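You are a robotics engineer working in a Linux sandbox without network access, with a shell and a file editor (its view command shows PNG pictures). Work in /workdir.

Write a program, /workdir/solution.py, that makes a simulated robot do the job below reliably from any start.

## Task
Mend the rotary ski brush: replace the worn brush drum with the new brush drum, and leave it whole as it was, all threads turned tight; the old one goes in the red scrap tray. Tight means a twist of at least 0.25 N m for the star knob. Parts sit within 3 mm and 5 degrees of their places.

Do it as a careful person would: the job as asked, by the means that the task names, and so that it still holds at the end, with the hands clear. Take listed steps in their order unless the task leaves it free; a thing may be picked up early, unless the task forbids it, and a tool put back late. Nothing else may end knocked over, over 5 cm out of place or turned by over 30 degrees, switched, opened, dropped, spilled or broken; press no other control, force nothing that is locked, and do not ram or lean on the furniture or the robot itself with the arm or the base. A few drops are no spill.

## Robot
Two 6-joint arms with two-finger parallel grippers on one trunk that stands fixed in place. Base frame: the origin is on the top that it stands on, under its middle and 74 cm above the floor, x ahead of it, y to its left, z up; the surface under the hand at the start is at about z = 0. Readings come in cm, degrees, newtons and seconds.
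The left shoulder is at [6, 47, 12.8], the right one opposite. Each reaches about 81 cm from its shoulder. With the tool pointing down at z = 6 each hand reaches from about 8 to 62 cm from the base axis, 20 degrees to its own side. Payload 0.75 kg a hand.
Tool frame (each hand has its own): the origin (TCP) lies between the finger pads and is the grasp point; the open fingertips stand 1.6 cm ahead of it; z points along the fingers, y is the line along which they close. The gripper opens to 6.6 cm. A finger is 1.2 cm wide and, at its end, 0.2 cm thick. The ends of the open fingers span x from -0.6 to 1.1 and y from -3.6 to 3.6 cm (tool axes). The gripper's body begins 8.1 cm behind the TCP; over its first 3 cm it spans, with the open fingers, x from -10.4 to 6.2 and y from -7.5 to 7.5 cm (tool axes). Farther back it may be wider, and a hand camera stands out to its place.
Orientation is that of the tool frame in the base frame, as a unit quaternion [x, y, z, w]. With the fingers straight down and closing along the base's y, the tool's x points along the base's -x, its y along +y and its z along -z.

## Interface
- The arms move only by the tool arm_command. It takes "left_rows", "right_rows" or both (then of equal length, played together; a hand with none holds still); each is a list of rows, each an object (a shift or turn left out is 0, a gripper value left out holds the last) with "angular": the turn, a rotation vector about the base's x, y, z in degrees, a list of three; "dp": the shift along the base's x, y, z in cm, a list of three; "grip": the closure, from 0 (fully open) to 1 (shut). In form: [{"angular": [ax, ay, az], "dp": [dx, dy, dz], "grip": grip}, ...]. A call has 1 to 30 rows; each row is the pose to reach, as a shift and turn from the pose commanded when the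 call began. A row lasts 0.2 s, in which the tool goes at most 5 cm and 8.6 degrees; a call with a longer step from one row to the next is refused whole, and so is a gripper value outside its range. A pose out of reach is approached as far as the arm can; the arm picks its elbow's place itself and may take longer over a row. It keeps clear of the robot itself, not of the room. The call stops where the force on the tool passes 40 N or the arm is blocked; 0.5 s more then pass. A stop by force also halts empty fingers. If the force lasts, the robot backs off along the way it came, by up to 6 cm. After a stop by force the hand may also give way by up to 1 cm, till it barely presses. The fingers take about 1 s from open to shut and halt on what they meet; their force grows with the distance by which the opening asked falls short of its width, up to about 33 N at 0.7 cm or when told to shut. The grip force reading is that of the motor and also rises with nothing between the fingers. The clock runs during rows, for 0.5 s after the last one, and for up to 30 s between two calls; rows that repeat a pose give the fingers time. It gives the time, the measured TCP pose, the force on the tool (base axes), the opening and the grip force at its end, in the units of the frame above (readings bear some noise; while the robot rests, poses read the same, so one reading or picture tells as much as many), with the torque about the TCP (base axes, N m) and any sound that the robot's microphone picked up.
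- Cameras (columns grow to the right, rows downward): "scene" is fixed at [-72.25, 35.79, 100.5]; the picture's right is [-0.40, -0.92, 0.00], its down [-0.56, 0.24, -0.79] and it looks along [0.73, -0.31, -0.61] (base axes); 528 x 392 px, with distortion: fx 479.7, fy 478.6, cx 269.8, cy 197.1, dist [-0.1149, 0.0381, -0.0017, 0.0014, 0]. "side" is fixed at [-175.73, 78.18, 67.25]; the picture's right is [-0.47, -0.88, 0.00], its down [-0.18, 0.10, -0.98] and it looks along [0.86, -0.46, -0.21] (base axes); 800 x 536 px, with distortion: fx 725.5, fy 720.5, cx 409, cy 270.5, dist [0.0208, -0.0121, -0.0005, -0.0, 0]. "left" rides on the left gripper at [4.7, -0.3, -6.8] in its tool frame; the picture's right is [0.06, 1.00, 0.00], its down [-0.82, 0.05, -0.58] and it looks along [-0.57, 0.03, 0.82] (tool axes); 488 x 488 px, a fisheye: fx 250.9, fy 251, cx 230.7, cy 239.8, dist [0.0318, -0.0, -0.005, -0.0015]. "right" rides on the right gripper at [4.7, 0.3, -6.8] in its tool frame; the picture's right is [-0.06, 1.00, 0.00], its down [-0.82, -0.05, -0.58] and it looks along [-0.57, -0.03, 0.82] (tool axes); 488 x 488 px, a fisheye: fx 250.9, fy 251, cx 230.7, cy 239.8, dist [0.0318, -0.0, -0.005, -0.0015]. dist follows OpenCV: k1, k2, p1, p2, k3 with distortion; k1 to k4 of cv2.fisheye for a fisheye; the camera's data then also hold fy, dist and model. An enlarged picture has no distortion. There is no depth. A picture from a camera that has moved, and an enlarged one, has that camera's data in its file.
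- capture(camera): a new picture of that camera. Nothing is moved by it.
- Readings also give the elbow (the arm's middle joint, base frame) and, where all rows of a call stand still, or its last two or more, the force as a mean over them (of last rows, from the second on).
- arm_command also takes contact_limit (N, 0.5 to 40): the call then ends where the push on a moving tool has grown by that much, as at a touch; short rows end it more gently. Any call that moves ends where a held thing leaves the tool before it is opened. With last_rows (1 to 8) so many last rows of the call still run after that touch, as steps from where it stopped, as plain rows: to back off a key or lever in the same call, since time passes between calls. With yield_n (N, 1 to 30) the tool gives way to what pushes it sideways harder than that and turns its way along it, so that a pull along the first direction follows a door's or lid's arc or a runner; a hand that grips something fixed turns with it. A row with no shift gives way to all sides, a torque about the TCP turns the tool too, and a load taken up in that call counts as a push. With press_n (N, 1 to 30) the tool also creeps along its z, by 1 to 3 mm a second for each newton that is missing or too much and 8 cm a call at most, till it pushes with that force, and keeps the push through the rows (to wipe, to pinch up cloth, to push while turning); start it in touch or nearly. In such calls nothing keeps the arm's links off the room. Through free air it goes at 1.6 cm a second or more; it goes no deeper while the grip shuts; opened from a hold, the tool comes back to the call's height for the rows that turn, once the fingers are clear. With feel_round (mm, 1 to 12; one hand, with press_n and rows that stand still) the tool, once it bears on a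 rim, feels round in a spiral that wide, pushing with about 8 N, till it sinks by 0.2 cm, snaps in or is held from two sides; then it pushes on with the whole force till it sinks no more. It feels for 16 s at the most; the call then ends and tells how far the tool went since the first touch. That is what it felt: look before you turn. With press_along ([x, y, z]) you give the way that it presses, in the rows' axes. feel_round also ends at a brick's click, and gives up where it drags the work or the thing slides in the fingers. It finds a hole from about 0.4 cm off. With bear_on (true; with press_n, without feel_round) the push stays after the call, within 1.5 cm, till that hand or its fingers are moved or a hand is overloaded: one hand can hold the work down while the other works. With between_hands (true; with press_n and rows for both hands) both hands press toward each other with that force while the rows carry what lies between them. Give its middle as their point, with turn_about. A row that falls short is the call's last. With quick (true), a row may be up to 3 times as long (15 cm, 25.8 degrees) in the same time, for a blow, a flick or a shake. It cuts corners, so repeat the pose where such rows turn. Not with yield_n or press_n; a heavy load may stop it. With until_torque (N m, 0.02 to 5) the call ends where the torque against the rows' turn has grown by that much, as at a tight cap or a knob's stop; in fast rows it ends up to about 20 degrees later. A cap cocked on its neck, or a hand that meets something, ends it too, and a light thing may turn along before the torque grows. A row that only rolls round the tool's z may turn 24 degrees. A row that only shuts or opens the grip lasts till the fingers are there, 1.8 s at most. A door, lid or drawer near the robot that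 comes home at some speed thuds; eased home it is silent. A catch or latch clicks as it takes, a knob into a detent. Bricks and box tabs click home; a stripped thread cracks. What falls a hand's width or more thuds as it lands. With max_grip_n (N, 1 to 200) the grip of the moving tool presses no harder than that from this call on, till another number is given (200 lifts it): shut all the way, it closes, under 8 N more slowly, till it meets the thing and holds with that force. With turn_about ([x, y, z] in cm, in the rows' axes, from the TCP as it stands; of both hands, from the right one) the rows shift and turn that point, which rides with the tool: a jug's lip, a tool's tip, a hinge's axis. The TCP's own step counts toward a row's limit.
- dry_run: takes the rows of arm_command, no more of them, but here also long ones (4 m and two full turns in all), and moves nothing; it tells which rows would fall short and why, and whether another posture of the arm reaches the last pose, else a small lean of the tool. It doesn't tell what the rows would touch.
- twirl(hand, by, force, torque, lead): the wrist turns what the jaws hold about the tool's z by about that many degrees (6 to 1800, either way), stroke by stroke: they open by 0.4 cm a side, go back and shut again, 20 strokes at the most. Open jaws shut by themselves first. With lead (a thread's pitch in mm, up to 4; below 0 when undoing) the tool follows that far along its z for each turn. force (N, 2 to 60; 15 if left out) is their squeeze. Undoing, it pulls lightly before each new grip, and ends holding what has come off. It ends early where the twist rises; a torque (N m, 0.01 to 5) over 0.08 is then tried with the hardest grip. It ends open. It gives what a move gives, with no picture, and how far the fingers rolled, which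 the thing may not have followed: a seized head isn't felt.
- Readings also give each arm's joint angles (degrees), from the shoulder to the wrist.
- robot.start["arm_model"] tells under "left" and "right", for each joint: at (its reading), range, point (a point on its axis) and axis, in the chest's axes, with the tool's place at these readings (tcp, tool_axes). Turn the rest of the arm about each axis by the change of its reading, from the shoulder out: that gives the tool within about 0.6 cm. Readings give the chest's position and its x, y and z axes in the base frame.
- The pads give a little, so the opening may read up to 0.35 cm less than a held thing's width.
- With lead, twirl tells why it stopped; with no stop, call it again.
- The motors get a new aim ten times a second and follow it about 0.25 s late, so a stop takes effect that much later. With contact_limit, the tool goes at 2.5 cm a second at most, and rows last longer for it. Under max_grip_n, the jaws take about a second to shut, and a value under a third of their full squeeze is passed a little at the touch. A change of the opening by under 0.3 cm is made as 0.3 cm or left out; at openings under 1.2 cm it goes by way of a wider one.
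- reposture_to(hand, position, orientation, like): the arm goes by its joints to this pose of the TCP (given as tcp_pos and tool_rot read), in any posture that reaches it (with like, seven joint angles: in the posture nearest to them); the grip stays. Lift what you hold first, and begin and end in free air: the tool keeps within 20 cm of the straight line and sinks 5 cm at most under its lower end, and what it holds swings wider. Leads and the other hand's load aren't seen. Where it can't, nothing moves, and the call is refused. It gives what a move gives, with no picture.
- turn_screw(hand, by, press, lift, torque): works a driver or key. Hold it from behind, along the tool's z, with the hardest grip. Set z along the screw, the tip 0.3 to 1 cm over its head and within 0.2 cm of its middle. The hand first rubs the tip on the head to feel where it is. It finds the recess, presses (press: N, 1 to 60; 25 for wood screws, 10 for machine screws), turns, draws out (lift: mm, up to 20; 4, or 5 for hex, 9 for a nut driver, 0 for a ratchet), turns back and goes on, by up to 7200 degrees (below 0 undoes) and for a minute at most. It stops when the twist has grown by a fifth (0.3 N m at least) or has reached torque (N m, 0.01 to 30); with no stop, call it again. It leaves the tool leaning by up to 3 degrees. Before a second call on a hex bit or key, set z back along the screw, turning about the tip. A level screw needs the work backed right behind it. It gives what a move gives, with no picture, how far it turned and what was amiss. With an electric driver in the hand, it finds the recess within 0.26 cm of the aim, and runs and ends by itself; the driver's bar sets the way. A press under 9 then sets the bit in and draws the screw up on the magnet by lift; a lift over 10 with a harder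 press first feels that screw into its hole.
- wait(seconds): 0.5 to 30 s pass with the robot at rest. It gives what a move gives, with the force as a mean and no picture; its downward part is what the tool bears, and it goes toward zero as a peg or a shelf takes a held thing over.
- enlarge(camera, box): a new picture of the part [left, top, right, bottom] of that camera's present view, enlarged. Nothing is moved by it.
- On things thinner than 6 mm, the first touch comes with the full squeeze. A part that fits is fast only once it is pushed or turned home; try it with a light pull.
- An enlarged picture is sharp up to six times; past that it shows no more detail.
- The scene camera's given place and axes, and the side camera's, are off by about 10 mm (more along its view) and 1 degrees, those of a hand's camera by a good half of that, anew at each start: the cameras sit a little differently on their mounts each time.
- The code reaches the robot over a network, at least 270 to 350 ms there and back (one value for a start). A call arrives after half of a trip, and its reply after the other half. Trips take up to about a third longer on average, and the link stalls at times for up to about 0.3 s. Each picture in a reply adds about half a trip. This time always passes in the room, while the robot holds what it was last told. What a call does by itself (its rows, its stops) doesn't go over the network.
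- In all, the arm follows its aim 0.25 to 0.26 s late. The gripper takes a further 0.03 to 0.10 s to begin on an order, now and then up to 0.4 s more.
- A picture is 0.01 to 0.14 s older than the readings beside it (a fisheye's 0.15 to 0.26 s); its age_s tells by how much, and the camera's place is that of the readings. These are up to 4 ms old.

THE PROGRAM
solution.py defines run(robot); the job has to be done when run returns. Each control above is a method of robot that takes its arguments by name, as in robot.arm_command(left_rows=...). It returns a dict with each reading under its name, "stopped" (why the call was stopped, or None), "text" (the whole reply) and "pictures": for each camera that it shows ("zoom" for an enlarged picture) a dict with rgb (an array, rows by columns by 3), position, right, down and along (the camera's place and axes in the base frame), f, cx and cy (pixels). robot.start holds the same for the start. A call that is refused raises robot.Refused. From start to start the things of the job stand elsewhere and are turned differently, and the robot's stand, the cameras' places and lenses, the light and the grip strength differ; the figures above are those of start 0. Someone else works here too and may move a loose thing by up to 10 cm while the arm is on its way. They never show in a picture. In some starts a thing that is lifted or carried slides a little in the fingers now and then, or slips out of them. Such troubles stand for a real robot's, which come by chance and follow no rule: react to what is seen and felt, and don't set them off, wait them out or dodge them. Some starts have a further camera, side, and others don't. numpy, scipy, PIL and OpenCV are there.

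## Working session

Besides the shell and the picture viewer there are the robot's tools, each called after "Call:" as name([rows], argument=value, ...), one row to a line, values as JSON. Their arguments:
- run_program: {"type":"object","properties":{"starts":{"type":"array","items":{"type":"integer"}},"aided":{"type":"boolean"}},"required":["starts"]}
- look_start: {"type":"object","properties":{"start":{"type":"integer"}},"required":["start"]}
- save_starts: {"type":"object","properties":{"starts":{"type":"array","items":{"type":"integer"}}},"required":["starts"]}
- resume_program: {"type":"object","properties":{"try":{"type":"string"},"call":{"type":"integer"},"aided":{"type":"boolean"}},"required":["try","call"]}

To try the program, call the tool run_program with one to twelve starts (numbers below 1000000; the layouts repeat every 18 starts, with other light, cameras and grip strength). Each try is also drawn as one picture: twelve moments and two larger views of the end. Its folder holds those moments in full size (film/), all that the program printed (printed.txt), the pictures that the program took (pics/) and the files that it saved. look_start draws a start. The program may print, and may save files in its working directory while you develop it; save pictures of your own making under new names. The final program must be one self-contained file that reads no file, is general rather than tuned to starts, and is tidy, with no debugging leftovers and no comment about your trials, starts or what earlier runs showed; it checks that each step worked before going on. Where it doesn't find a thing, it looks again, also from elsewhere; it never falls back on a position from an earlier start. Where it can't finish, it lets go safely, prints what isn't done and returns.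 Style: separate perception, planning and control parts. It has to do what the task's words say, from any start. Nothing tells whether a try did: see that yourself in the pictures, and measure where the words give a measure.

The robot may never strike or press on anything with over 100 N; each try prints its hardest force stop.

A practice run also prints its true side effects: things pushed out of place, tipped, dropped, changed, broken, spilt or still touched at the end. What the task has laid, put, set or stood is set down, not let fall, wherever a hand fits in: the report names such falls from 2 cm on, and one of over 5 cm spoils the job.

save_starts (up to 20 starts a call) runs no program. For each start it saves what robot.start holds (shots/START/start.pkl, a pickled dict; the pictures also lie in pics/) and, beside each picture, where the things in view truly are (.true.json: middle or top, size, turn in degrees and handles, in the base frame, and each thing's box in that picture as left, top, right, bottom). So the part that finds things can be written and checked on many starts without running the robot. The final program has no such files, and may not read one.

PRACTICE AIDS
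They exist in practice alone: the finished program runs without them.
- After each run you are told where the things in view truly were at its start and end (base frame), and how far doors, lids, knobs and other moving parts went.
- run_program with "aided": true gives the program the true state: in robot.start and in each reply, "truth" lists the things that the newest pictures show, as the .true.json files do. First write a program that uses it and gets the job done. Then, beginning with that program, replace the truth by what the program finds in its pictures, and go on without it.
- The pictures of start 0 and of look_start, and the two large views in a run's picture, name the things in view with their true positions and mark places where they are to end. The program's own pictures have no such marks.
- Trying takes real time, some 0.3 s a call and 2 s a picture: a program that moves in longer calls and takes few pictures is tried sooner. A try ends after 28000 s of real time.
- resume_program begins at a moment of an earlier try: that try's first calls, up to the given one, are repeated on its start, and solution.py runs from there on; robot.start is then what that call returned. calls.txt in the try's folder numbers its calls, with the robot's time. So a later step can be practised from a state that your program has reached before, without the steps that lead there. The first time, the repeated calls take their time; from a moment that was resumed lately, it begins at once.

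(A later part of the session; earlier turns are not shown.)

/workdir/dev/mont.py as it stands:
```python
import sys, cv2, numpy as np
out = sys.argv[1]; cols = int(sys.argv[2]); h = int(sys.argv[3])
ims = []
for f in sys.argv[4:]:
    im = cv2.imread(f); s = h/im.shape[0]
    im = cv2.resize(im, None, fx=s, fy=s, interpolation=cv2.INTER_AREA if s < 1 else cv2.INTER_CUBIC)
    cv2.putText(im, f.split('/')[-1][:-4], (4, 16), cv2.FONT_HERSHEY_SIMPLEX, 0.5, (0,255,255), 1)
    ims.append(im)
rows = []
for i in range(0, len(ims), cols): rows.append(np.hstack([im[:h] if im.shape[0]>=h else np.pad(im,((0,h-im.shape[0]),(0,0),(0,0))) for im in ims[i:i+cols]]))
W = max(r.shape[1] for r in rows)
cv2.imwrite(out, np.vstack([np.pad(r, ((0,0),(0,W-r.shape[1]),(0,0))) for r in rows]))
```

Call:
resume_program(try="017_start3", call=293, aided=true)

```text
start 3: the program ran to its end; ended at 637 s after 69 calls; force stops 0; side effects: sb knob is still touched; picture: runs/020_start3/film.png
truly, at the start (base frame, cm): new brush drum middle [16.2, -36.3, 3.5], turned 112.0 degrees; clamp disc middle [3.5, -16.3, 10.4], turned -45.0 degrees; dust guard middle [4.4, -15.4, 7.8], turned -45.0 degrees; star knob middle [3.5, -16.3, 13.5], turned -45.0 degrees; worn brush drum middle [3.5, -16.3, 6.3], turned -45.0 degrees; scrap top [24.4, -24.6, 0.4], turned 66.0 degrees; red scrap tray middle [24.4, -24.6, 1.5], turned 66.0 degrees; leaflet middle [41.3, -4.0, 13.3], turned -38.0 degrees; brush stand middle [3.5, -16.3, 6.6], turned -45.0 degrees
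truly, at the end (base frame, cm): new brush drum middle [3.4, -16.3, 6.3], turned 76.0 degrees; clamp disc middle [3.4, -16.3, 10.4], turned -49.0 degrees; dust guard middle [4.2, -15.5, 7.8], turned -43.0 degrees; star knob middle [3.4, -16.4, 14.6], turned -43.0 degrees; worn brush drum middle [24.5, -24.4, 3.9], turned -44.0 degrees; scrap top [24.4, -24.6, 0.4], turned 66.0 degrees; brush stand middle [3.3, -16.3, 6.6], turned -43.0 degrees; red scrap tray middle [24.4, -24.6, 1.5], turned 66.0 degrees; leaflet middle [41.3, -4.0, 13.3], turned -38.0 degrees
-16.2, 14.3] -49.0 0 13.6 | [3.3, -16.3] -43.0 0
  down err [-0.06 -0.14 -0.13] F [-1.5  0.9  3.1] w 4.26 | [3.3, -16.3, 13.5] -49.0 0 12.9 | [3.3, -16.3] -43.0 0
over 0.15 err [ 0.03 -0.04 -0.19] F [ 1.8  5.3 -0.1] w 4.26 | [3.4, -16.2, 14.2] -49.0 0 13.6 | [3.3, -16.3] -43.0 0
  down err [-0.02 -0.17 -0.17] F [-0.5  0.3  2.2] w 4.26 | [3.4, -16.3, 13.5] -49.0 0 12.9 | [3.3, -16.3] -43.0 0
   >> 214 ['the right tool went since the first touch: [-0.54, -0.39, -3.39]', 'stopped in row 3 (right hand): it sank and bears again, or is held from two sides; the commanded pose is now the measured one']
felt err [-0.41  0.05 -3.88] F [ 0.4 -1.   0.8] w 4.26 | [3.2, -16.3, 10.4] -50.0 1 9.8 | [3.3, -16.3] -43.0 0
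572.1
z 12 err [-0.01  0.09 -0.14] F [-0.8  0.4 -4.5] w 4.26 | [3.4, -16.2, 12.8] -49.0 0 12.2 | [3.3, -16.3] -43.0 0
z 11 err [ 0.04 -0.03  0.  ] F [-1.   0.3  2.8] w 4.26 | [3.4, -16.4, 11.9] -49.0 0 11.3 | [3.3, -16.3] -43.0 0
z 9.7 err [-0.01 -0.   -0.01] F [1.1 1.9 2. ] w 4.26 | [3.4, -16.3, 10.6] -48.0 0 10.0 | [3.3, -16.3] -43.0 0
dust guard 0.9922776818275452 0.9878048780487805 [ 49.2  -49.98   0.24] -116.10958516279452
at err [0.06 0.42 0.01] F [1.7 0.2 3.3] w 6.55 | [50.9, -51.2, 4.6] -117.0 0 0.0 | [3.3, -16.3] -43.0 0
grip err [ 0.05  0.38 -0.07] F [4.2 0.5 3.7] w 2.15 | [50.9, -51.3, 4.6] -114.0 0 0.0 | [3.3, -16.3] -43.0 0
held 0.6829268292682927 [ 0.1   0.07 -0.01  0.27  0.28  2.39] 0.07490163623515357
over err [ 0.06 -0.08 -0.07] F [-1.6 -5.6 -1.9] w 2.15 | [4.2, -15.5, 10.3] -43.0 0 5.7 | [3.3, -16.3] -43.0 0
z 4.8 err [ 0.04 -0.07  0.03] F [0.9 0.3 2.6] w 2.15 | [4.2, -15.5, 9.5] -43.0 0 4.8 | [3.3, -16.3] -43.0 0
z 4 err [ 0.01 -0.11  0.11] F [0.1 1.4 3.6] w 2.15 | [4.2, -15.5, 8.7] -43.0 1 4.1 | [3.3, -16.3] -43.0 0
z 3.1 err [ 0.03 -0.1   0.11] F [1.5 0.2 3.2] w 2.15 | [4.2, -15.5, 7.8] -43.0 0 3.2 | [3.3, -16.3] -43.0 0
let go err [ 0.07 -0.02  0.24] F [-0.8 -4.4 -1. ] w 3.24 | [4.2, -15.5, 7.8] -43.0 0 3.2 | [3.3, -16.3] -43.0 0
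star knob 0.6111232042312622 0.875 [ 35.74 -47.72   0.27] 28.13234178077564
at err [ 0.03  0.07 -0.06] F [-5.3  2.7  2.6] w 6.6 | [36.4, -48.3, 1.2] -152.0 0 0.0 | [3.3, -16.3] -43.0 0
grip err [ 0.11 -0.02 -0.05] F [-2.   1.   1.3] w 3.54 | [36.4, -48.3, 1.2] -152.0 0 0.0 | [3.3, -16.3] -43.0 0
held 0.7916666666666666 [ 0.03  0.14 -0.06  0.04  0.02 -0.01] 0.3145324889429317
over err [ 0.07 -0.05 -0.1 ] F [2.8 7.9 0.1] w 3.54 | [3.4, -16.4, 14.6] -43.0 0 13.5 | [3.3, -16.3] -43.0 0
saved state.pkl at call 254
```

```bash
cd /workdir; R=$(ls -d runs/* | tail -1); cut -c1-400 $R/printed.txt | head -22; python3 dev/mont.py tmp/m.png 4 400 $(ls $R/pics/*zoom.png | tail -8); tail -1 $R/calls.txt
```

```text
clamp disc 0.9931066632270813 0.8125 [ 30.87 -54.36  -0.02] -5.0795772971250005e-08
at err [-0.04  0.22  0.05] F [-3.   4.2  2.5] w 6.55 | [31.4, -54.9, 0.6] -129.0 0 0.0 | [3.3, -16.3] -43.0 0
grip err [0.07 0.08 0.03] F [-4.1  4.3  0.3] w 4.26 | [31.4, -55.0, 0.6] -129.0 0 0.0 | [3.3, -16.3] -43.0 0
held 0.6 [ 0.07  0.08 -0.05 -0.08 -0.05  0.  ] 0.8769508720574508
over 0.3 err [ 0.07  0.05 -0.27] F [4.3 6.  0.1] w 4.26 | [3.4, -16.0, 14.2] -49.0 0 13.5 | [3.3, -16.3] -43.0 0
  down err [-0.03  0.12  0.15] F [ 1.5 -0.5  8.4] w 4.26 | [3.3, -15.9, 13.8] -49.0 1 13.2 | [3.3, -16.3] -43.0 0
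over 0.22 err [ 0.02 -0.03 -0.16] F [ 2.   5.3 -0.2] w 4.26 | [3.4, -16.2, 14.3] -49.0 0 13.6 | [3.3, -16.3] -43.0 0
  down err [-0.06 -0.14 -0.13] F [-1.5  0.9  3.1] w 4.26 | [3.3, -16.3, 13.5] -49.0 0 12.9 | [3.3, -16.3] -43.0 0
over 0.15 err [ 0.03 -0.04 -0.19] F [ 1.8  5.3 -0.1] w 4.26 | [3.4, -16.2, 14.2] -49.0 0 13.6 | [3.3, -16.3] -43.0 0
  down err [-0.02 -0.17 -0.17] F [-0.5  0.3  2.2] w 4.26 | [3.4, -16.3, 13.5] -49.0 0 12.9 | [3.3, -16.3] -43.0 0
   >> 214 ['the right tool went since the first touch: [-0.54, -0.39, -3.39]', 'stopped in row 3 (right hand): it sank and bears again, or is held from two sides; the commanded pose is now the measured one']
felt err [-0.41  0.05 -3.88] F [ 0.4 -1.   0.8] w 4.26 | [3.2, -16.3, 10.4] -50.0 1 9.8 | [3.3, -16.3] -43.0 0
572.1
z 12 err [-0.01  0.09 -0.14] F [-0.8  0.4 -4.5] w 4.26 | [3.4, -16.2, 12.8] -49.0 0 12.2 | [3.3, -16.3] -43.0 0
z 11 err [ 0.04 -0.03  0.  ] F [-1.   0.3  2.8] w 4.26 | [3.4, -16.4, 11.9] -49.0 0 11.3 | [3.3, -16.3] -43.0 0
z 9.7 err [-0.01 -0.   -0.01] F [1.1 1.9 2. ] w 4.26 | [3.4, -16.3, 10.6] -48.0 0 10.0 | [3.3, -16.3] -43.0 0
dust guard 0.9922776818275452 0.9878048780487805 [ 49.2  -49.98   0.24] -116.10958516279452
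at err [0.06 0.42 0.01] F [1.7 0.2 3.3] w 6.55 | [50.9, -51.2, 4.6] -117.0 0 0.0 | [3.3, -16.3] -43.0 0
grip err [ 0.05  0.38 -0.07] F [4.2 0.5 3.7] w 2.15 | [50.9, -51.3, 4.6] -114.0 0 0.0 | [3.3, -16.3] -43.0 0
held 0.6829268292682927 [ 0.1   0.07 -0.01  0.27  0.28  2.39] 0.07490163623515357
over err [ 0.06 -0.08 -0.07] F [-1.6 -5.6 -1.9] w 2.15 | [4.2, -15.5, 10.3] -43.0 0 5.7 | [3.3, -16.3] -43.0 0
z 4.8 err [ 0.04 -0.07  0.03] F [0.9 0.3 2.6] w 2.15 | [4.2, -15.5, 9.5] -43.0 0 4.8 | [3.3, -16.3] -43.0 0
362 636.4 s enlarge
```

View /workdir/tmp/m.png

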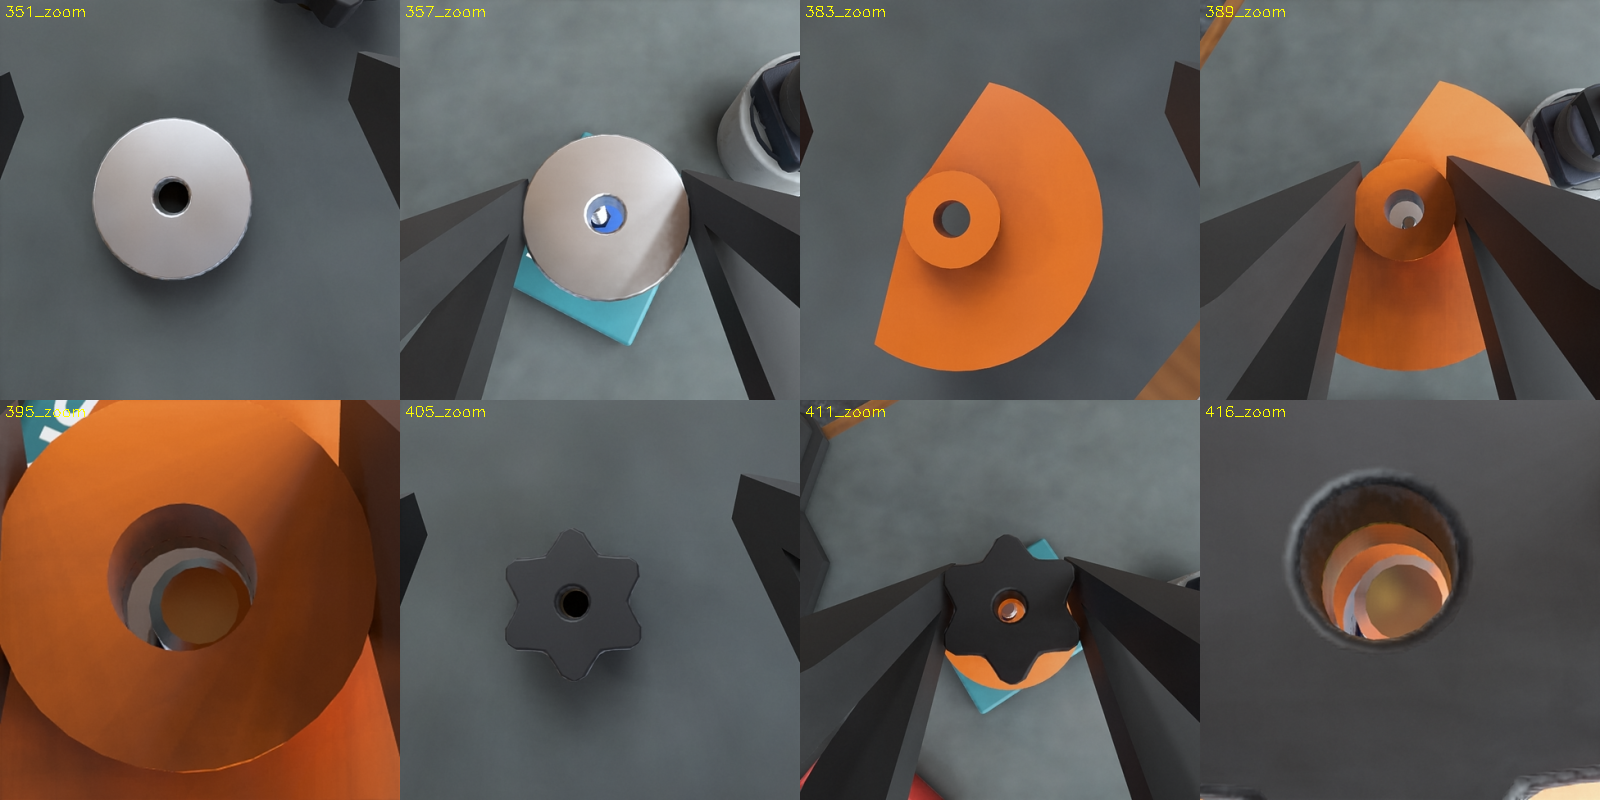

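```bash
cd /workdir; ls; ls src dev; wc -l src/* dev/*.py; cat dev/build.sh
```

```text
__pycache__
dev
pics
runs
shots
solution.py
src
start0
tmp
dev:
base.py
build.sh
dbg.py
e1.py
e10.py
e11.py
e12.py
e13.py
e14.py
e15.py
e16.py
e2.py
e3.py
e4.py
e5.py
e6.py
e7.py
e8.py
e9.py
fingers.py
fingers2.py
fingers3.py
fr.py
fr2.py
geom.py
geom2.py
kin.py
lib.py
mont.py
plot.py
t1.py
t2.py
top.py
vis.py

src:
10_geometry.py
20_vision.py
30_shapes.py
50_arm.py
55_calib.py
  146 src/10_geometry.py
  188 src/20_vision.py
   36 src/30_shapes.py
  138 src/50_arm.py
   30 src/55_calib.py
   78 dev/base.py
   37 dev/dbg.py
   19 dev/e1.py
   17 dev/e10.py
   24 dev/e11.py
   13 dev/e12.py
   31 dev/e13.py
   37 dev/e14.py
    8 dev/e15.py
   47 dev/e16.py
   21 dev/e2.py
   23 dev/e3.py
   19 dev/e4.py
   26 dev/e5.py
   22 dev/e6.py
   23 dev/e7.py
   31 dev/e8.py
   16 dev/e9.py
   44 dev/fingers.py
   18 dev/fingers2.py
   26 dev/fingers3.py
   15 dev/fr.py
   27 dev/fr2.py
   34 dev/geom.py
   46 dev/geom2.py
   35 dev/kin.py
    9 dev/lib.py
   12 dev/mont.py
   12 dev/plot.py
   10 dev/t1.py
   30 dev/t2.py
   15 dev/top.py
   75 dev/vis.py
 1438 total
#!/bin/bash
cd /workdir; cat src/*.py dev/dbg.py $1 > solution.py; python3 -m py_compile solution.py
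```

```bash
cd /workdir; cat src/00*.py src/10_geometry.py src/20_vision.py src/30_shapes.py 2>/dev/null
```

```text
import itertools
from dataclasses import dataclass

import cv2
import numpy as np
from scipy.optimize import least_squares
from scipy.spatial.transform import Rotation

# =============================================================================
# Geometry (cm and degrees; a pose is a 4 x 4 matrix)
# =============================================================================

UP = np.array([0.0, 0.0, 1.0])


def rotation(vector):
    return Rotation.from_rotvec(vector, degrees=True).as_matrix()


def turn_of(matrix):
    return Rotation.from_matrix(matrix[:3, :3]).as_rotvec(degrees=True)


def pose(position=(0, 0, 0), axes=None):
    result = np.eye(4)
    result[:3, 3] = position
    if axes is not None:
        result[:3, :3] = axes
    return result


def upright(position, yaw=0.0):
    return pose(position, rotation(yaw * UP))


def nudge(six):
    """The pose of a shift (first three values) and a turn (last three)."""
    return pose(six[:3], rotation(six[3:]))


def gap(target, origin):
    """The shift and turn, in base axes, that lead from origin to target."""
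    return np.r_[target[:3, 3] - origin[:3, 3], turn_of(target[:3, :3] @ origin[:3, :3].T)]


def moved(origin, shift=(0, 0, 0), turn=(0, 0, 0)):
    return pose(origin[:3, 3] + shift, rotation(turn) @ origin[:3, :3])


def swung(origin, pivot, angle):
    """A pose after a turn about the vertical through pivot."""
    return upright(pivot, angle) @ pose(-np.asarray(pivot)) @ origin


def apply(transform, points):
    return np.asarray(points, float) @ transform[:3, :3].T + transform[:3, 3]


def inverse(transform):
    return np.linalg.inv(transform)


def yaw_of(transform):
    return np.degrees(np.arctan2(transform[1, 0], transform[0, 0]))


def tilt_of(transform):
    return np.degrees(np.arccos(np.clip(transform[2, 2], -1, 1)))


def wrap(angle, period=360.0):
    return (angle + period / 2) % period - period / 2


def heading(azimuth):
    return np.array([np.cos(np.radians(azimuth)), np.sin(np.radians(azimuth)), 0.0])


def leaning(azimuth, lean):
    """Tool axes with the wrist toward azimuth, the jaws level and the camera on top."""
    return rotation(azimuth * UP) @ rotation([0, lean + 180, 0])


def line(origin, target, step=2.5, turn_step=7.0):
    """Poses on the straight way from origin (left out) to target."""
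    way = gap(target, origin)
    count = int(np.ceil(max(np.linalg.norm(way[:3]) / step, np.linalg.norm(way[3:]) / turn_step, 1)))
    return [moved(origin, way[:3] * k / count, way[3:] * k / count) for k in range(1, count + 1)]


class Kinematics:
    """The right arm's chain, from the model that the robot gives."""

    def __init__(self, start):
        model = start["arm_model"]["right"]
        chest = np.array(start["chest position"])
        self.live = [k for k, axis in enumerate(model["axis"]) if any(axis)]
        self.zero = np.array(model["at"])[self.live]
        self.range = np.array(model["range"])[self.live]
        self.axes = np.array(model["axis"])[self.live]
        self.axes /= np.linalg.norm(self.axes, axis=1, keepdims=True)
        self.points = np.array(model["point"])[self.live] + chest
        tool_axes = Rotation.from_matrix(np.array(model["tool_axes"]).T).as_matrix()
        self.tool = pose(np.array(model["tcp"]) + chest, tool_axes)

    def chain(self, joints):
        """The tool's pose, and each joint's axis and point."""
        link = np.eye(4)
        axes, points = [], []
        turns = rotation(self.axes * (joints - self.zero)[:, None])
        for axis, point, turn in zip(self.axes, self.points, turns):
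            axes.append(link[:3, :3] @ axis)
            points.append(link[:3, :3] @ point + link[:3, 3])
            link = link @ pose(point - turn @ point, turn)
        return link @ self.tool, np.array(axes), np.array(points)

    def forward(self, joints):
        return self.chain(joints)[0]

    def jacobian(self, joints):
        tool, axes, points = self.chain(joints)
        return tool, np.vstack([np.radians(np.cross(axes, tool[:3, 3] - points)).T, axes.T])

    def solve(self, target, joints):
        """The joint angles near the given ones that reach target, or None."""
        joints = np.array(joints, float)
        for _ in range(30):
            tool, jacobian = self.jacobian(joints)
            error = gap(target, tool)
            if np.abs(error).max() < 1e-3:
                return joints
            step = np.linalg.solve(jacobian.T @ jacobian + 1e-6 * np.eye(6), jacobian.T @ error)
            joints += step * min(1.0, 25.0 / np.abs(step).max())
        return None

    def posture(self, target):
        """The joint angles that reach target with the elbow up and the wrist bent down, or None."""
        wrist = apply(target @ inverse(self.tool), self.points[4]) - self.points[0]
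        joints = np.array([np.degrees(np.arctan2(wrist[1], wrist[0])), 0, 90, 0, 90, 0])
        straight = self.forward(joints)
        tilt = Rotation.align_vectors([target[:3, 2]], [straight[:3, 2]])[0].as_matrix()
        joints[5] = yaw_of((tilt @ straight[:3, :3]).T @ target[:3, :3]) * np.sign(self.axes[5] @ self.tool[:3, 2])
        joints = self.solve(target, joints)
        return None if joints is None else wrap(joints)


# =============================================================================
# Perception: pictures and the fitting of outlines to them
# =============================================================================

class View:
    """A picture with its lens and the pose of its camera."""

    def __init__(self, picture, camera=None):
        self.picture = picture
        self.rgb = picture["rgb"]
        axes = np.array([picture["right"], picture["down"], picture["along"]]).T
        self.stated = pose(picture["position"], Rotation.from_matrix(axes).as_matrix())
        self.camera = self.stated if camera is None else camera
        self.tone = cv2.GaussianBlur(np.log(self.rgb.astype(np.float32) + 12), (0, 0), 0.9)

    def pixels(self, points):
        """Where points, given in the camera's own axes, fall in the picture."""
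        lens = self.picture
        x, y, z = np.moveaxis(points, -1, 0)
        if lens.get("model") == "fisheye":
            radius = np.hypot(x, y) + 1e-9
            angle = np.minimum(np.arctan2(radius, z), 1.45)
            scale = angle * np.polyval([*lens["dist"][::-1], 1], angle ** 2) / radius
            x, y = x * scale, y * scale
        else:
            x, y = x / np.maximum(z, 1e-3), y / np.maximum(z, 1e-3)
            if lens.get("model") == "radial":
                k1, k2, p1, p2, k3 = lens["dist"]
                r2 = np.minimum(x * x + y * y, 1.5)
                gain = np.polyval([k3, k2, k1, 1], r2)
                x, y = (x * gain + 2 * p1 * x * y + p2 * (r2 + 2 * x * x),
                        y * gain + 2 * p2 * x * y + p1 * (r2 + 2 * y * y))
        return np.stack([lens["f"] * x + lens["cx"], lens.get("fy", lens["f"]) * y + lens["cy"]], -1)

    def project(self, points):
        return self.pixels(apply(inverse(self.camera), points))

    def shows(self, pixels, margin=2):
        size = np.array(self.rgb.shape[1::-1])
        return ((pixels > margin) & (pixels < size - 1 - margin)).all(-1)

    def trace(self, points, ahead):
        """An outline's pixels, and there its unit directions along and outward."""
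        pixels = self.project(points)
        along = self.project(ahead) - pixels
        along /= np.linalg.norm(along, axis=-1, keepdims=True) + 1e-12
        return pixels, along, np.stack([-along[..., 1], along[..., 0]], -1)

    def edges(self, outline, reach):
        """The strongest edge within reach pixels across each point of an outline."""
        pixels, along, outward = self.trace(outline.points, outline.ahead)
        steps = np.arange(-reach - 1, reach + 1.01, 0.5)
        across = pixels[:, None] + steps[None, :, None] * outward[:, None]
        profile = sum(sample(self.tone, across + side * along[:, None]) for side in (-1.5, 0, 1.5)) / 3
        slope, steps = profile[:, 2:] - profile[:, :-2], steps[1:-1]
        strength = np.where(outline.contrast.any(1)[:, None],
                            np.einsum("nsc,nc->ns", slope, outline.contrast),
                            np.linalg.norm(slope, axis=2))
        middle = strength[:, 1:-1]
        peaks = middle * (middle >= strength[:, 2:]) * (middle > strength[:, :-2])
        peaks = peaks * np.exp(-0.5 * (steps[1:-1] / reach) ** 2)
        best = peaks.argmax(1) + 1
        before, at, after = (strength[np.arange(len(best)), best + k] for k in (-1, 0, 1))
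        offset = steps[best] + 0.25 * np.clip((before - after) / (before - 2 * at + after - 1e-9), -1, 1)
        weight = (peaks.max(1) > 0.015) * self.shows(pixels) * np.clip(at / 0.06, 0, 1)
        return pixels + offset[:, None] * outward, outward, weight

    def match(self, outline, points, ahead, blur):
        """How well the picture's gradients follow each of many placings of an outline."""
        tone = cv2.GaussianBlur(self.tone, (0, 0), blur)
        dx, dy = (cv2.Sobel(tone, cv2.CV_32F, k, 1 - k) * blur / 8 for k in (1, 0))
        pixels, _, outward = self.trace(points, ahead)
        column, row = np.moveaxis(np.clip(np.rint(pixels), 0, np.array(tone.shape[1::-1]) - 1), -1, 0).astype(int)
        score = np.zeros(points.shape[:2], np.float32)
        for contrast in np.unique(outline.contrast, axis=0):
            some = (outline.contrast == contrast).all(1)
            nx, ny, at = outward[:, some, 0], outward[:, some, 1], (row[:, some], column[:, some])
            if contrast.any():
                gx, gy = dx @ contrast, dy @ contrast
                size = np.sqrt(gx * gx + gy * gy + 0.02 ** 2)
                score[:, some] = (gx / size)[at] * nx + (gy / size)[at] * ny
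            else:
                xx, xy, yy = (dx * dx).mean(2), (dx * dy).mean(2), (dy * dy).mean(2)
                size = xx + yy + 0.01 ** 2
                score[:, some] = ((xx - yy) / size)[at] * (nx * nx - ny * ny) + (4 * xy / size)[at] * nx * ny
        return (score * self.shows(pixels)).mean(1)


def sample(image, pixels):
    pixels = pixels.astype(np.float32)
    return cv2.remap(image, pixels[..., 0], pixels[..., 1], cv2.INTER_LINEAR, borderMode=cv2.BORDER_REPLICATE)


@dataclass
class Outline:
    """Points on edges, a point just ahead of each, and the change of log colour outward (0: any)."""
    points: np.ndarray
    ahead: np.ndarray
    contrast: np.ndarray

    def __add__(self, other):
        return Outline(*(np.concatenate([a, b]) for a, b in zip(vars(self).values(), vars(other).values())))

    def __getitem__(self, some):
        return Outline(self.points[some], self.ahead[some], self.contrast[some])

    def at(self, transform):
        return Outline(apply(transform, self.points), apply(transform, self.ahead), self.contrast)


ANY = (0, 0, 0)
TEAL = (1, -0.5, -0.5)
ORANGE = (-1, 0.3, 0.7)
BLUE = (0.8, 0.2, -1)
RED = (-1, 0.5, 0.5)
DARK = (0.33, 0.33, 0.33)
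LIGHT = (-0.33, -0.33, -0.33)


def polyline(corners, count, contrast=ANY, closed=False):
    corners = np.array(corners, float)
    first, second = (corners, np.roll(corners, -1, 0)) if closed else (corners[:-1], corners[1:])
    share = (0.08 + 0.84 * (np.arange(count) + 0.5) / count)[:, None, None]
    points, ahead = ((first + (share + lead) * (second - first)).reshape(-1, 3) for lead in (0, 1e-3))
    return Outline(points, ahead, np.tile(np.array(contrast, float), (len(points), 1)))


def circle(radius, height, count, contrast=ANY, span=(0, 360)):
    angles = span[0] + (np.arange(count) + 0.5) / count * (span[1] - span[0])
    points, ahead = (np.array([radius * heading(a + lead) + height * UP for a in angles]) for lead in (0, 0.05))
    return Outline(points, ahead, np.tile(np.array(contrast, float), (count, 1)))


def rectangle(length, width, height, count, contrast=ANY):
    corners = [(x * length / 2, y * width / 2, height) for x, y in ((1, -1), (1, 1), (-1, 1), (-1, -1))]
    return polyline(corners, count, contrast, closed=True)


def fit_edges(view, shape, spread, reaches):
    """Adjusts the values that shape(values) takes, from zero and about as far as spread,
    till its outline lies on edges. Gives them, and the share of the outline that does."""
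    stiffness = 1 / np.array(spread, float) ** 2
    values = np.zeros(len(spread))
    for reach in reaches:
        found, outward, strength = view.edges(shape(values), reach)

        def misses(trial):
            return ((view.project(shape(trial).points) - found) * outward).sum(1)

        miss = misses(values)
        slopes = np.stack([(misses(values + 1e-3 * unit) - miss) / 1e-3 for unit in np.eye(len(values))], 1)
        step = np.zeros(len(values))
        for scale in max(0.5, reach / 4) * np.array([3, 2, 1, 1, 1, 1]):
            weight = strength / (1 + ((miss + slopes @ step) / scale) ** 2) ** 1.5
            step = -np.linalg.solve(slopes.T @ (slopes * weight[:, None]) + np.diag(stiffness),
                                    slopes.T @ (weight * miss) + stiffness * values)
        values = values + step
    return values, float(np.mean((np.abs(misses(values)) < 1.2) & (strength > 0)))


def fit_pose(view, outline, guess, spread, reaches=(8, 5, 3, 2), pivot=(0, 0, 0)):
    """The pose near guess at which an outline lies on edges, and the share of it that does."""
    centre = guess @ pose(pivot)

    def placed(values):
        return moved(centre, values[:3], values[3:]) @ pose(-np.array(pivot))

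    values, share = fit_edges(view, lambda values: outline.at(placed(values)), spread, reaches)
    return placed(values), share


def search_pose(view, outline, guess, shifts, yaws=(0,), blur=2.0):
    """The best of all the given shifts and yaws of an outline about guess, and its score."""
    outline = outline[::max(1, len(outline.points) // 70)]
    turned = [outline.at(moved(guess, turn=yaw * UP)) for yaw in yaws]
    points, ahead = (np.concatenate([getattr(o, part)[None] + shifts[:, None] for o in turned]).astype(np.float32)
                     for part in ("points", "ahead"))
    scores = view.match(outline, points, points + 30 * (ahead - points), blur)
    yaw, shift = divmod(int(scores.argmax()), len(shifts))
    return moved(guess, shifts[shift], yaws[yaw] * UP), float(scores.max())


def grid(*axes):
    """All the combinations of offsets; each axis is given as (extent, step)."""
    spans = [np.arange(-round(extent / step), round(extent / step) + 1) * step for extent, step in axes]
    return np.array(list(itertools.product(*spans)))


# =============================================================================
# Perception: the shapes of the fingers and of the parts
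# =============================================================================

FINGER_EDGES = (                                     # in tool axes, y counted from the fingertip
    ((0.739, 0.007, 1.6), (-0.255, -0.013, 1.6), 6),
    ((-0.255, -0.013, 1.6), (-2.076, 0.509, -3.42), 16),
    ((0.742, 0.173, 1.6), (1.604, 2.069, -2.62), 14),
    ((0.739, 0.007, 1.6), (1.861, 0.604, -4.02), 10),
    ((0.037, 0.201, -0.32), (-1.224, 0.553, -3.92), 6),
    ((0.142, 0.209, -0.32), (1.081, 0.616, -4.62), 6),
)


def finger_outline(opening):
    edges = [polyline([a, b], count) for a, b, count in FINGER_EDGES]
    finger = sum(edges[1:], edges[0]).at(pose([0, opening / 2, 0]))
    return finger + finger.at(np.diag([1, -1, 1, 1]))


def star_outline(height, contrast):
    lobe = ((0, 2.037), (9.2, 1.908), (18.25, 1.625), (30, 1.454), (41.75, 1.625), (50.8, 1.908))
    corners = [radius * heading(60 * k + angle) + height * UP for k in range(6) for angle, radius in lobe]
    return polyline(corners, 2, contrast, closed=True)


def guard_outline(height):
    return (circle(3.9, height, 50, ORANGE, (-5, 185))
            + polyline([(-3.86, -0.675, height), (-2.2, -0.995, height)], 6, ORANGE)
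            + polyline([(2.2, -0.995, height), (3.86, -0.675, height)], 6, ORANGE))


PLATE = rectangle(14, 11, 1.26, 20, TEAL)
WHOLE_BRUSH = PLATE + guard_outline(11.28)
```

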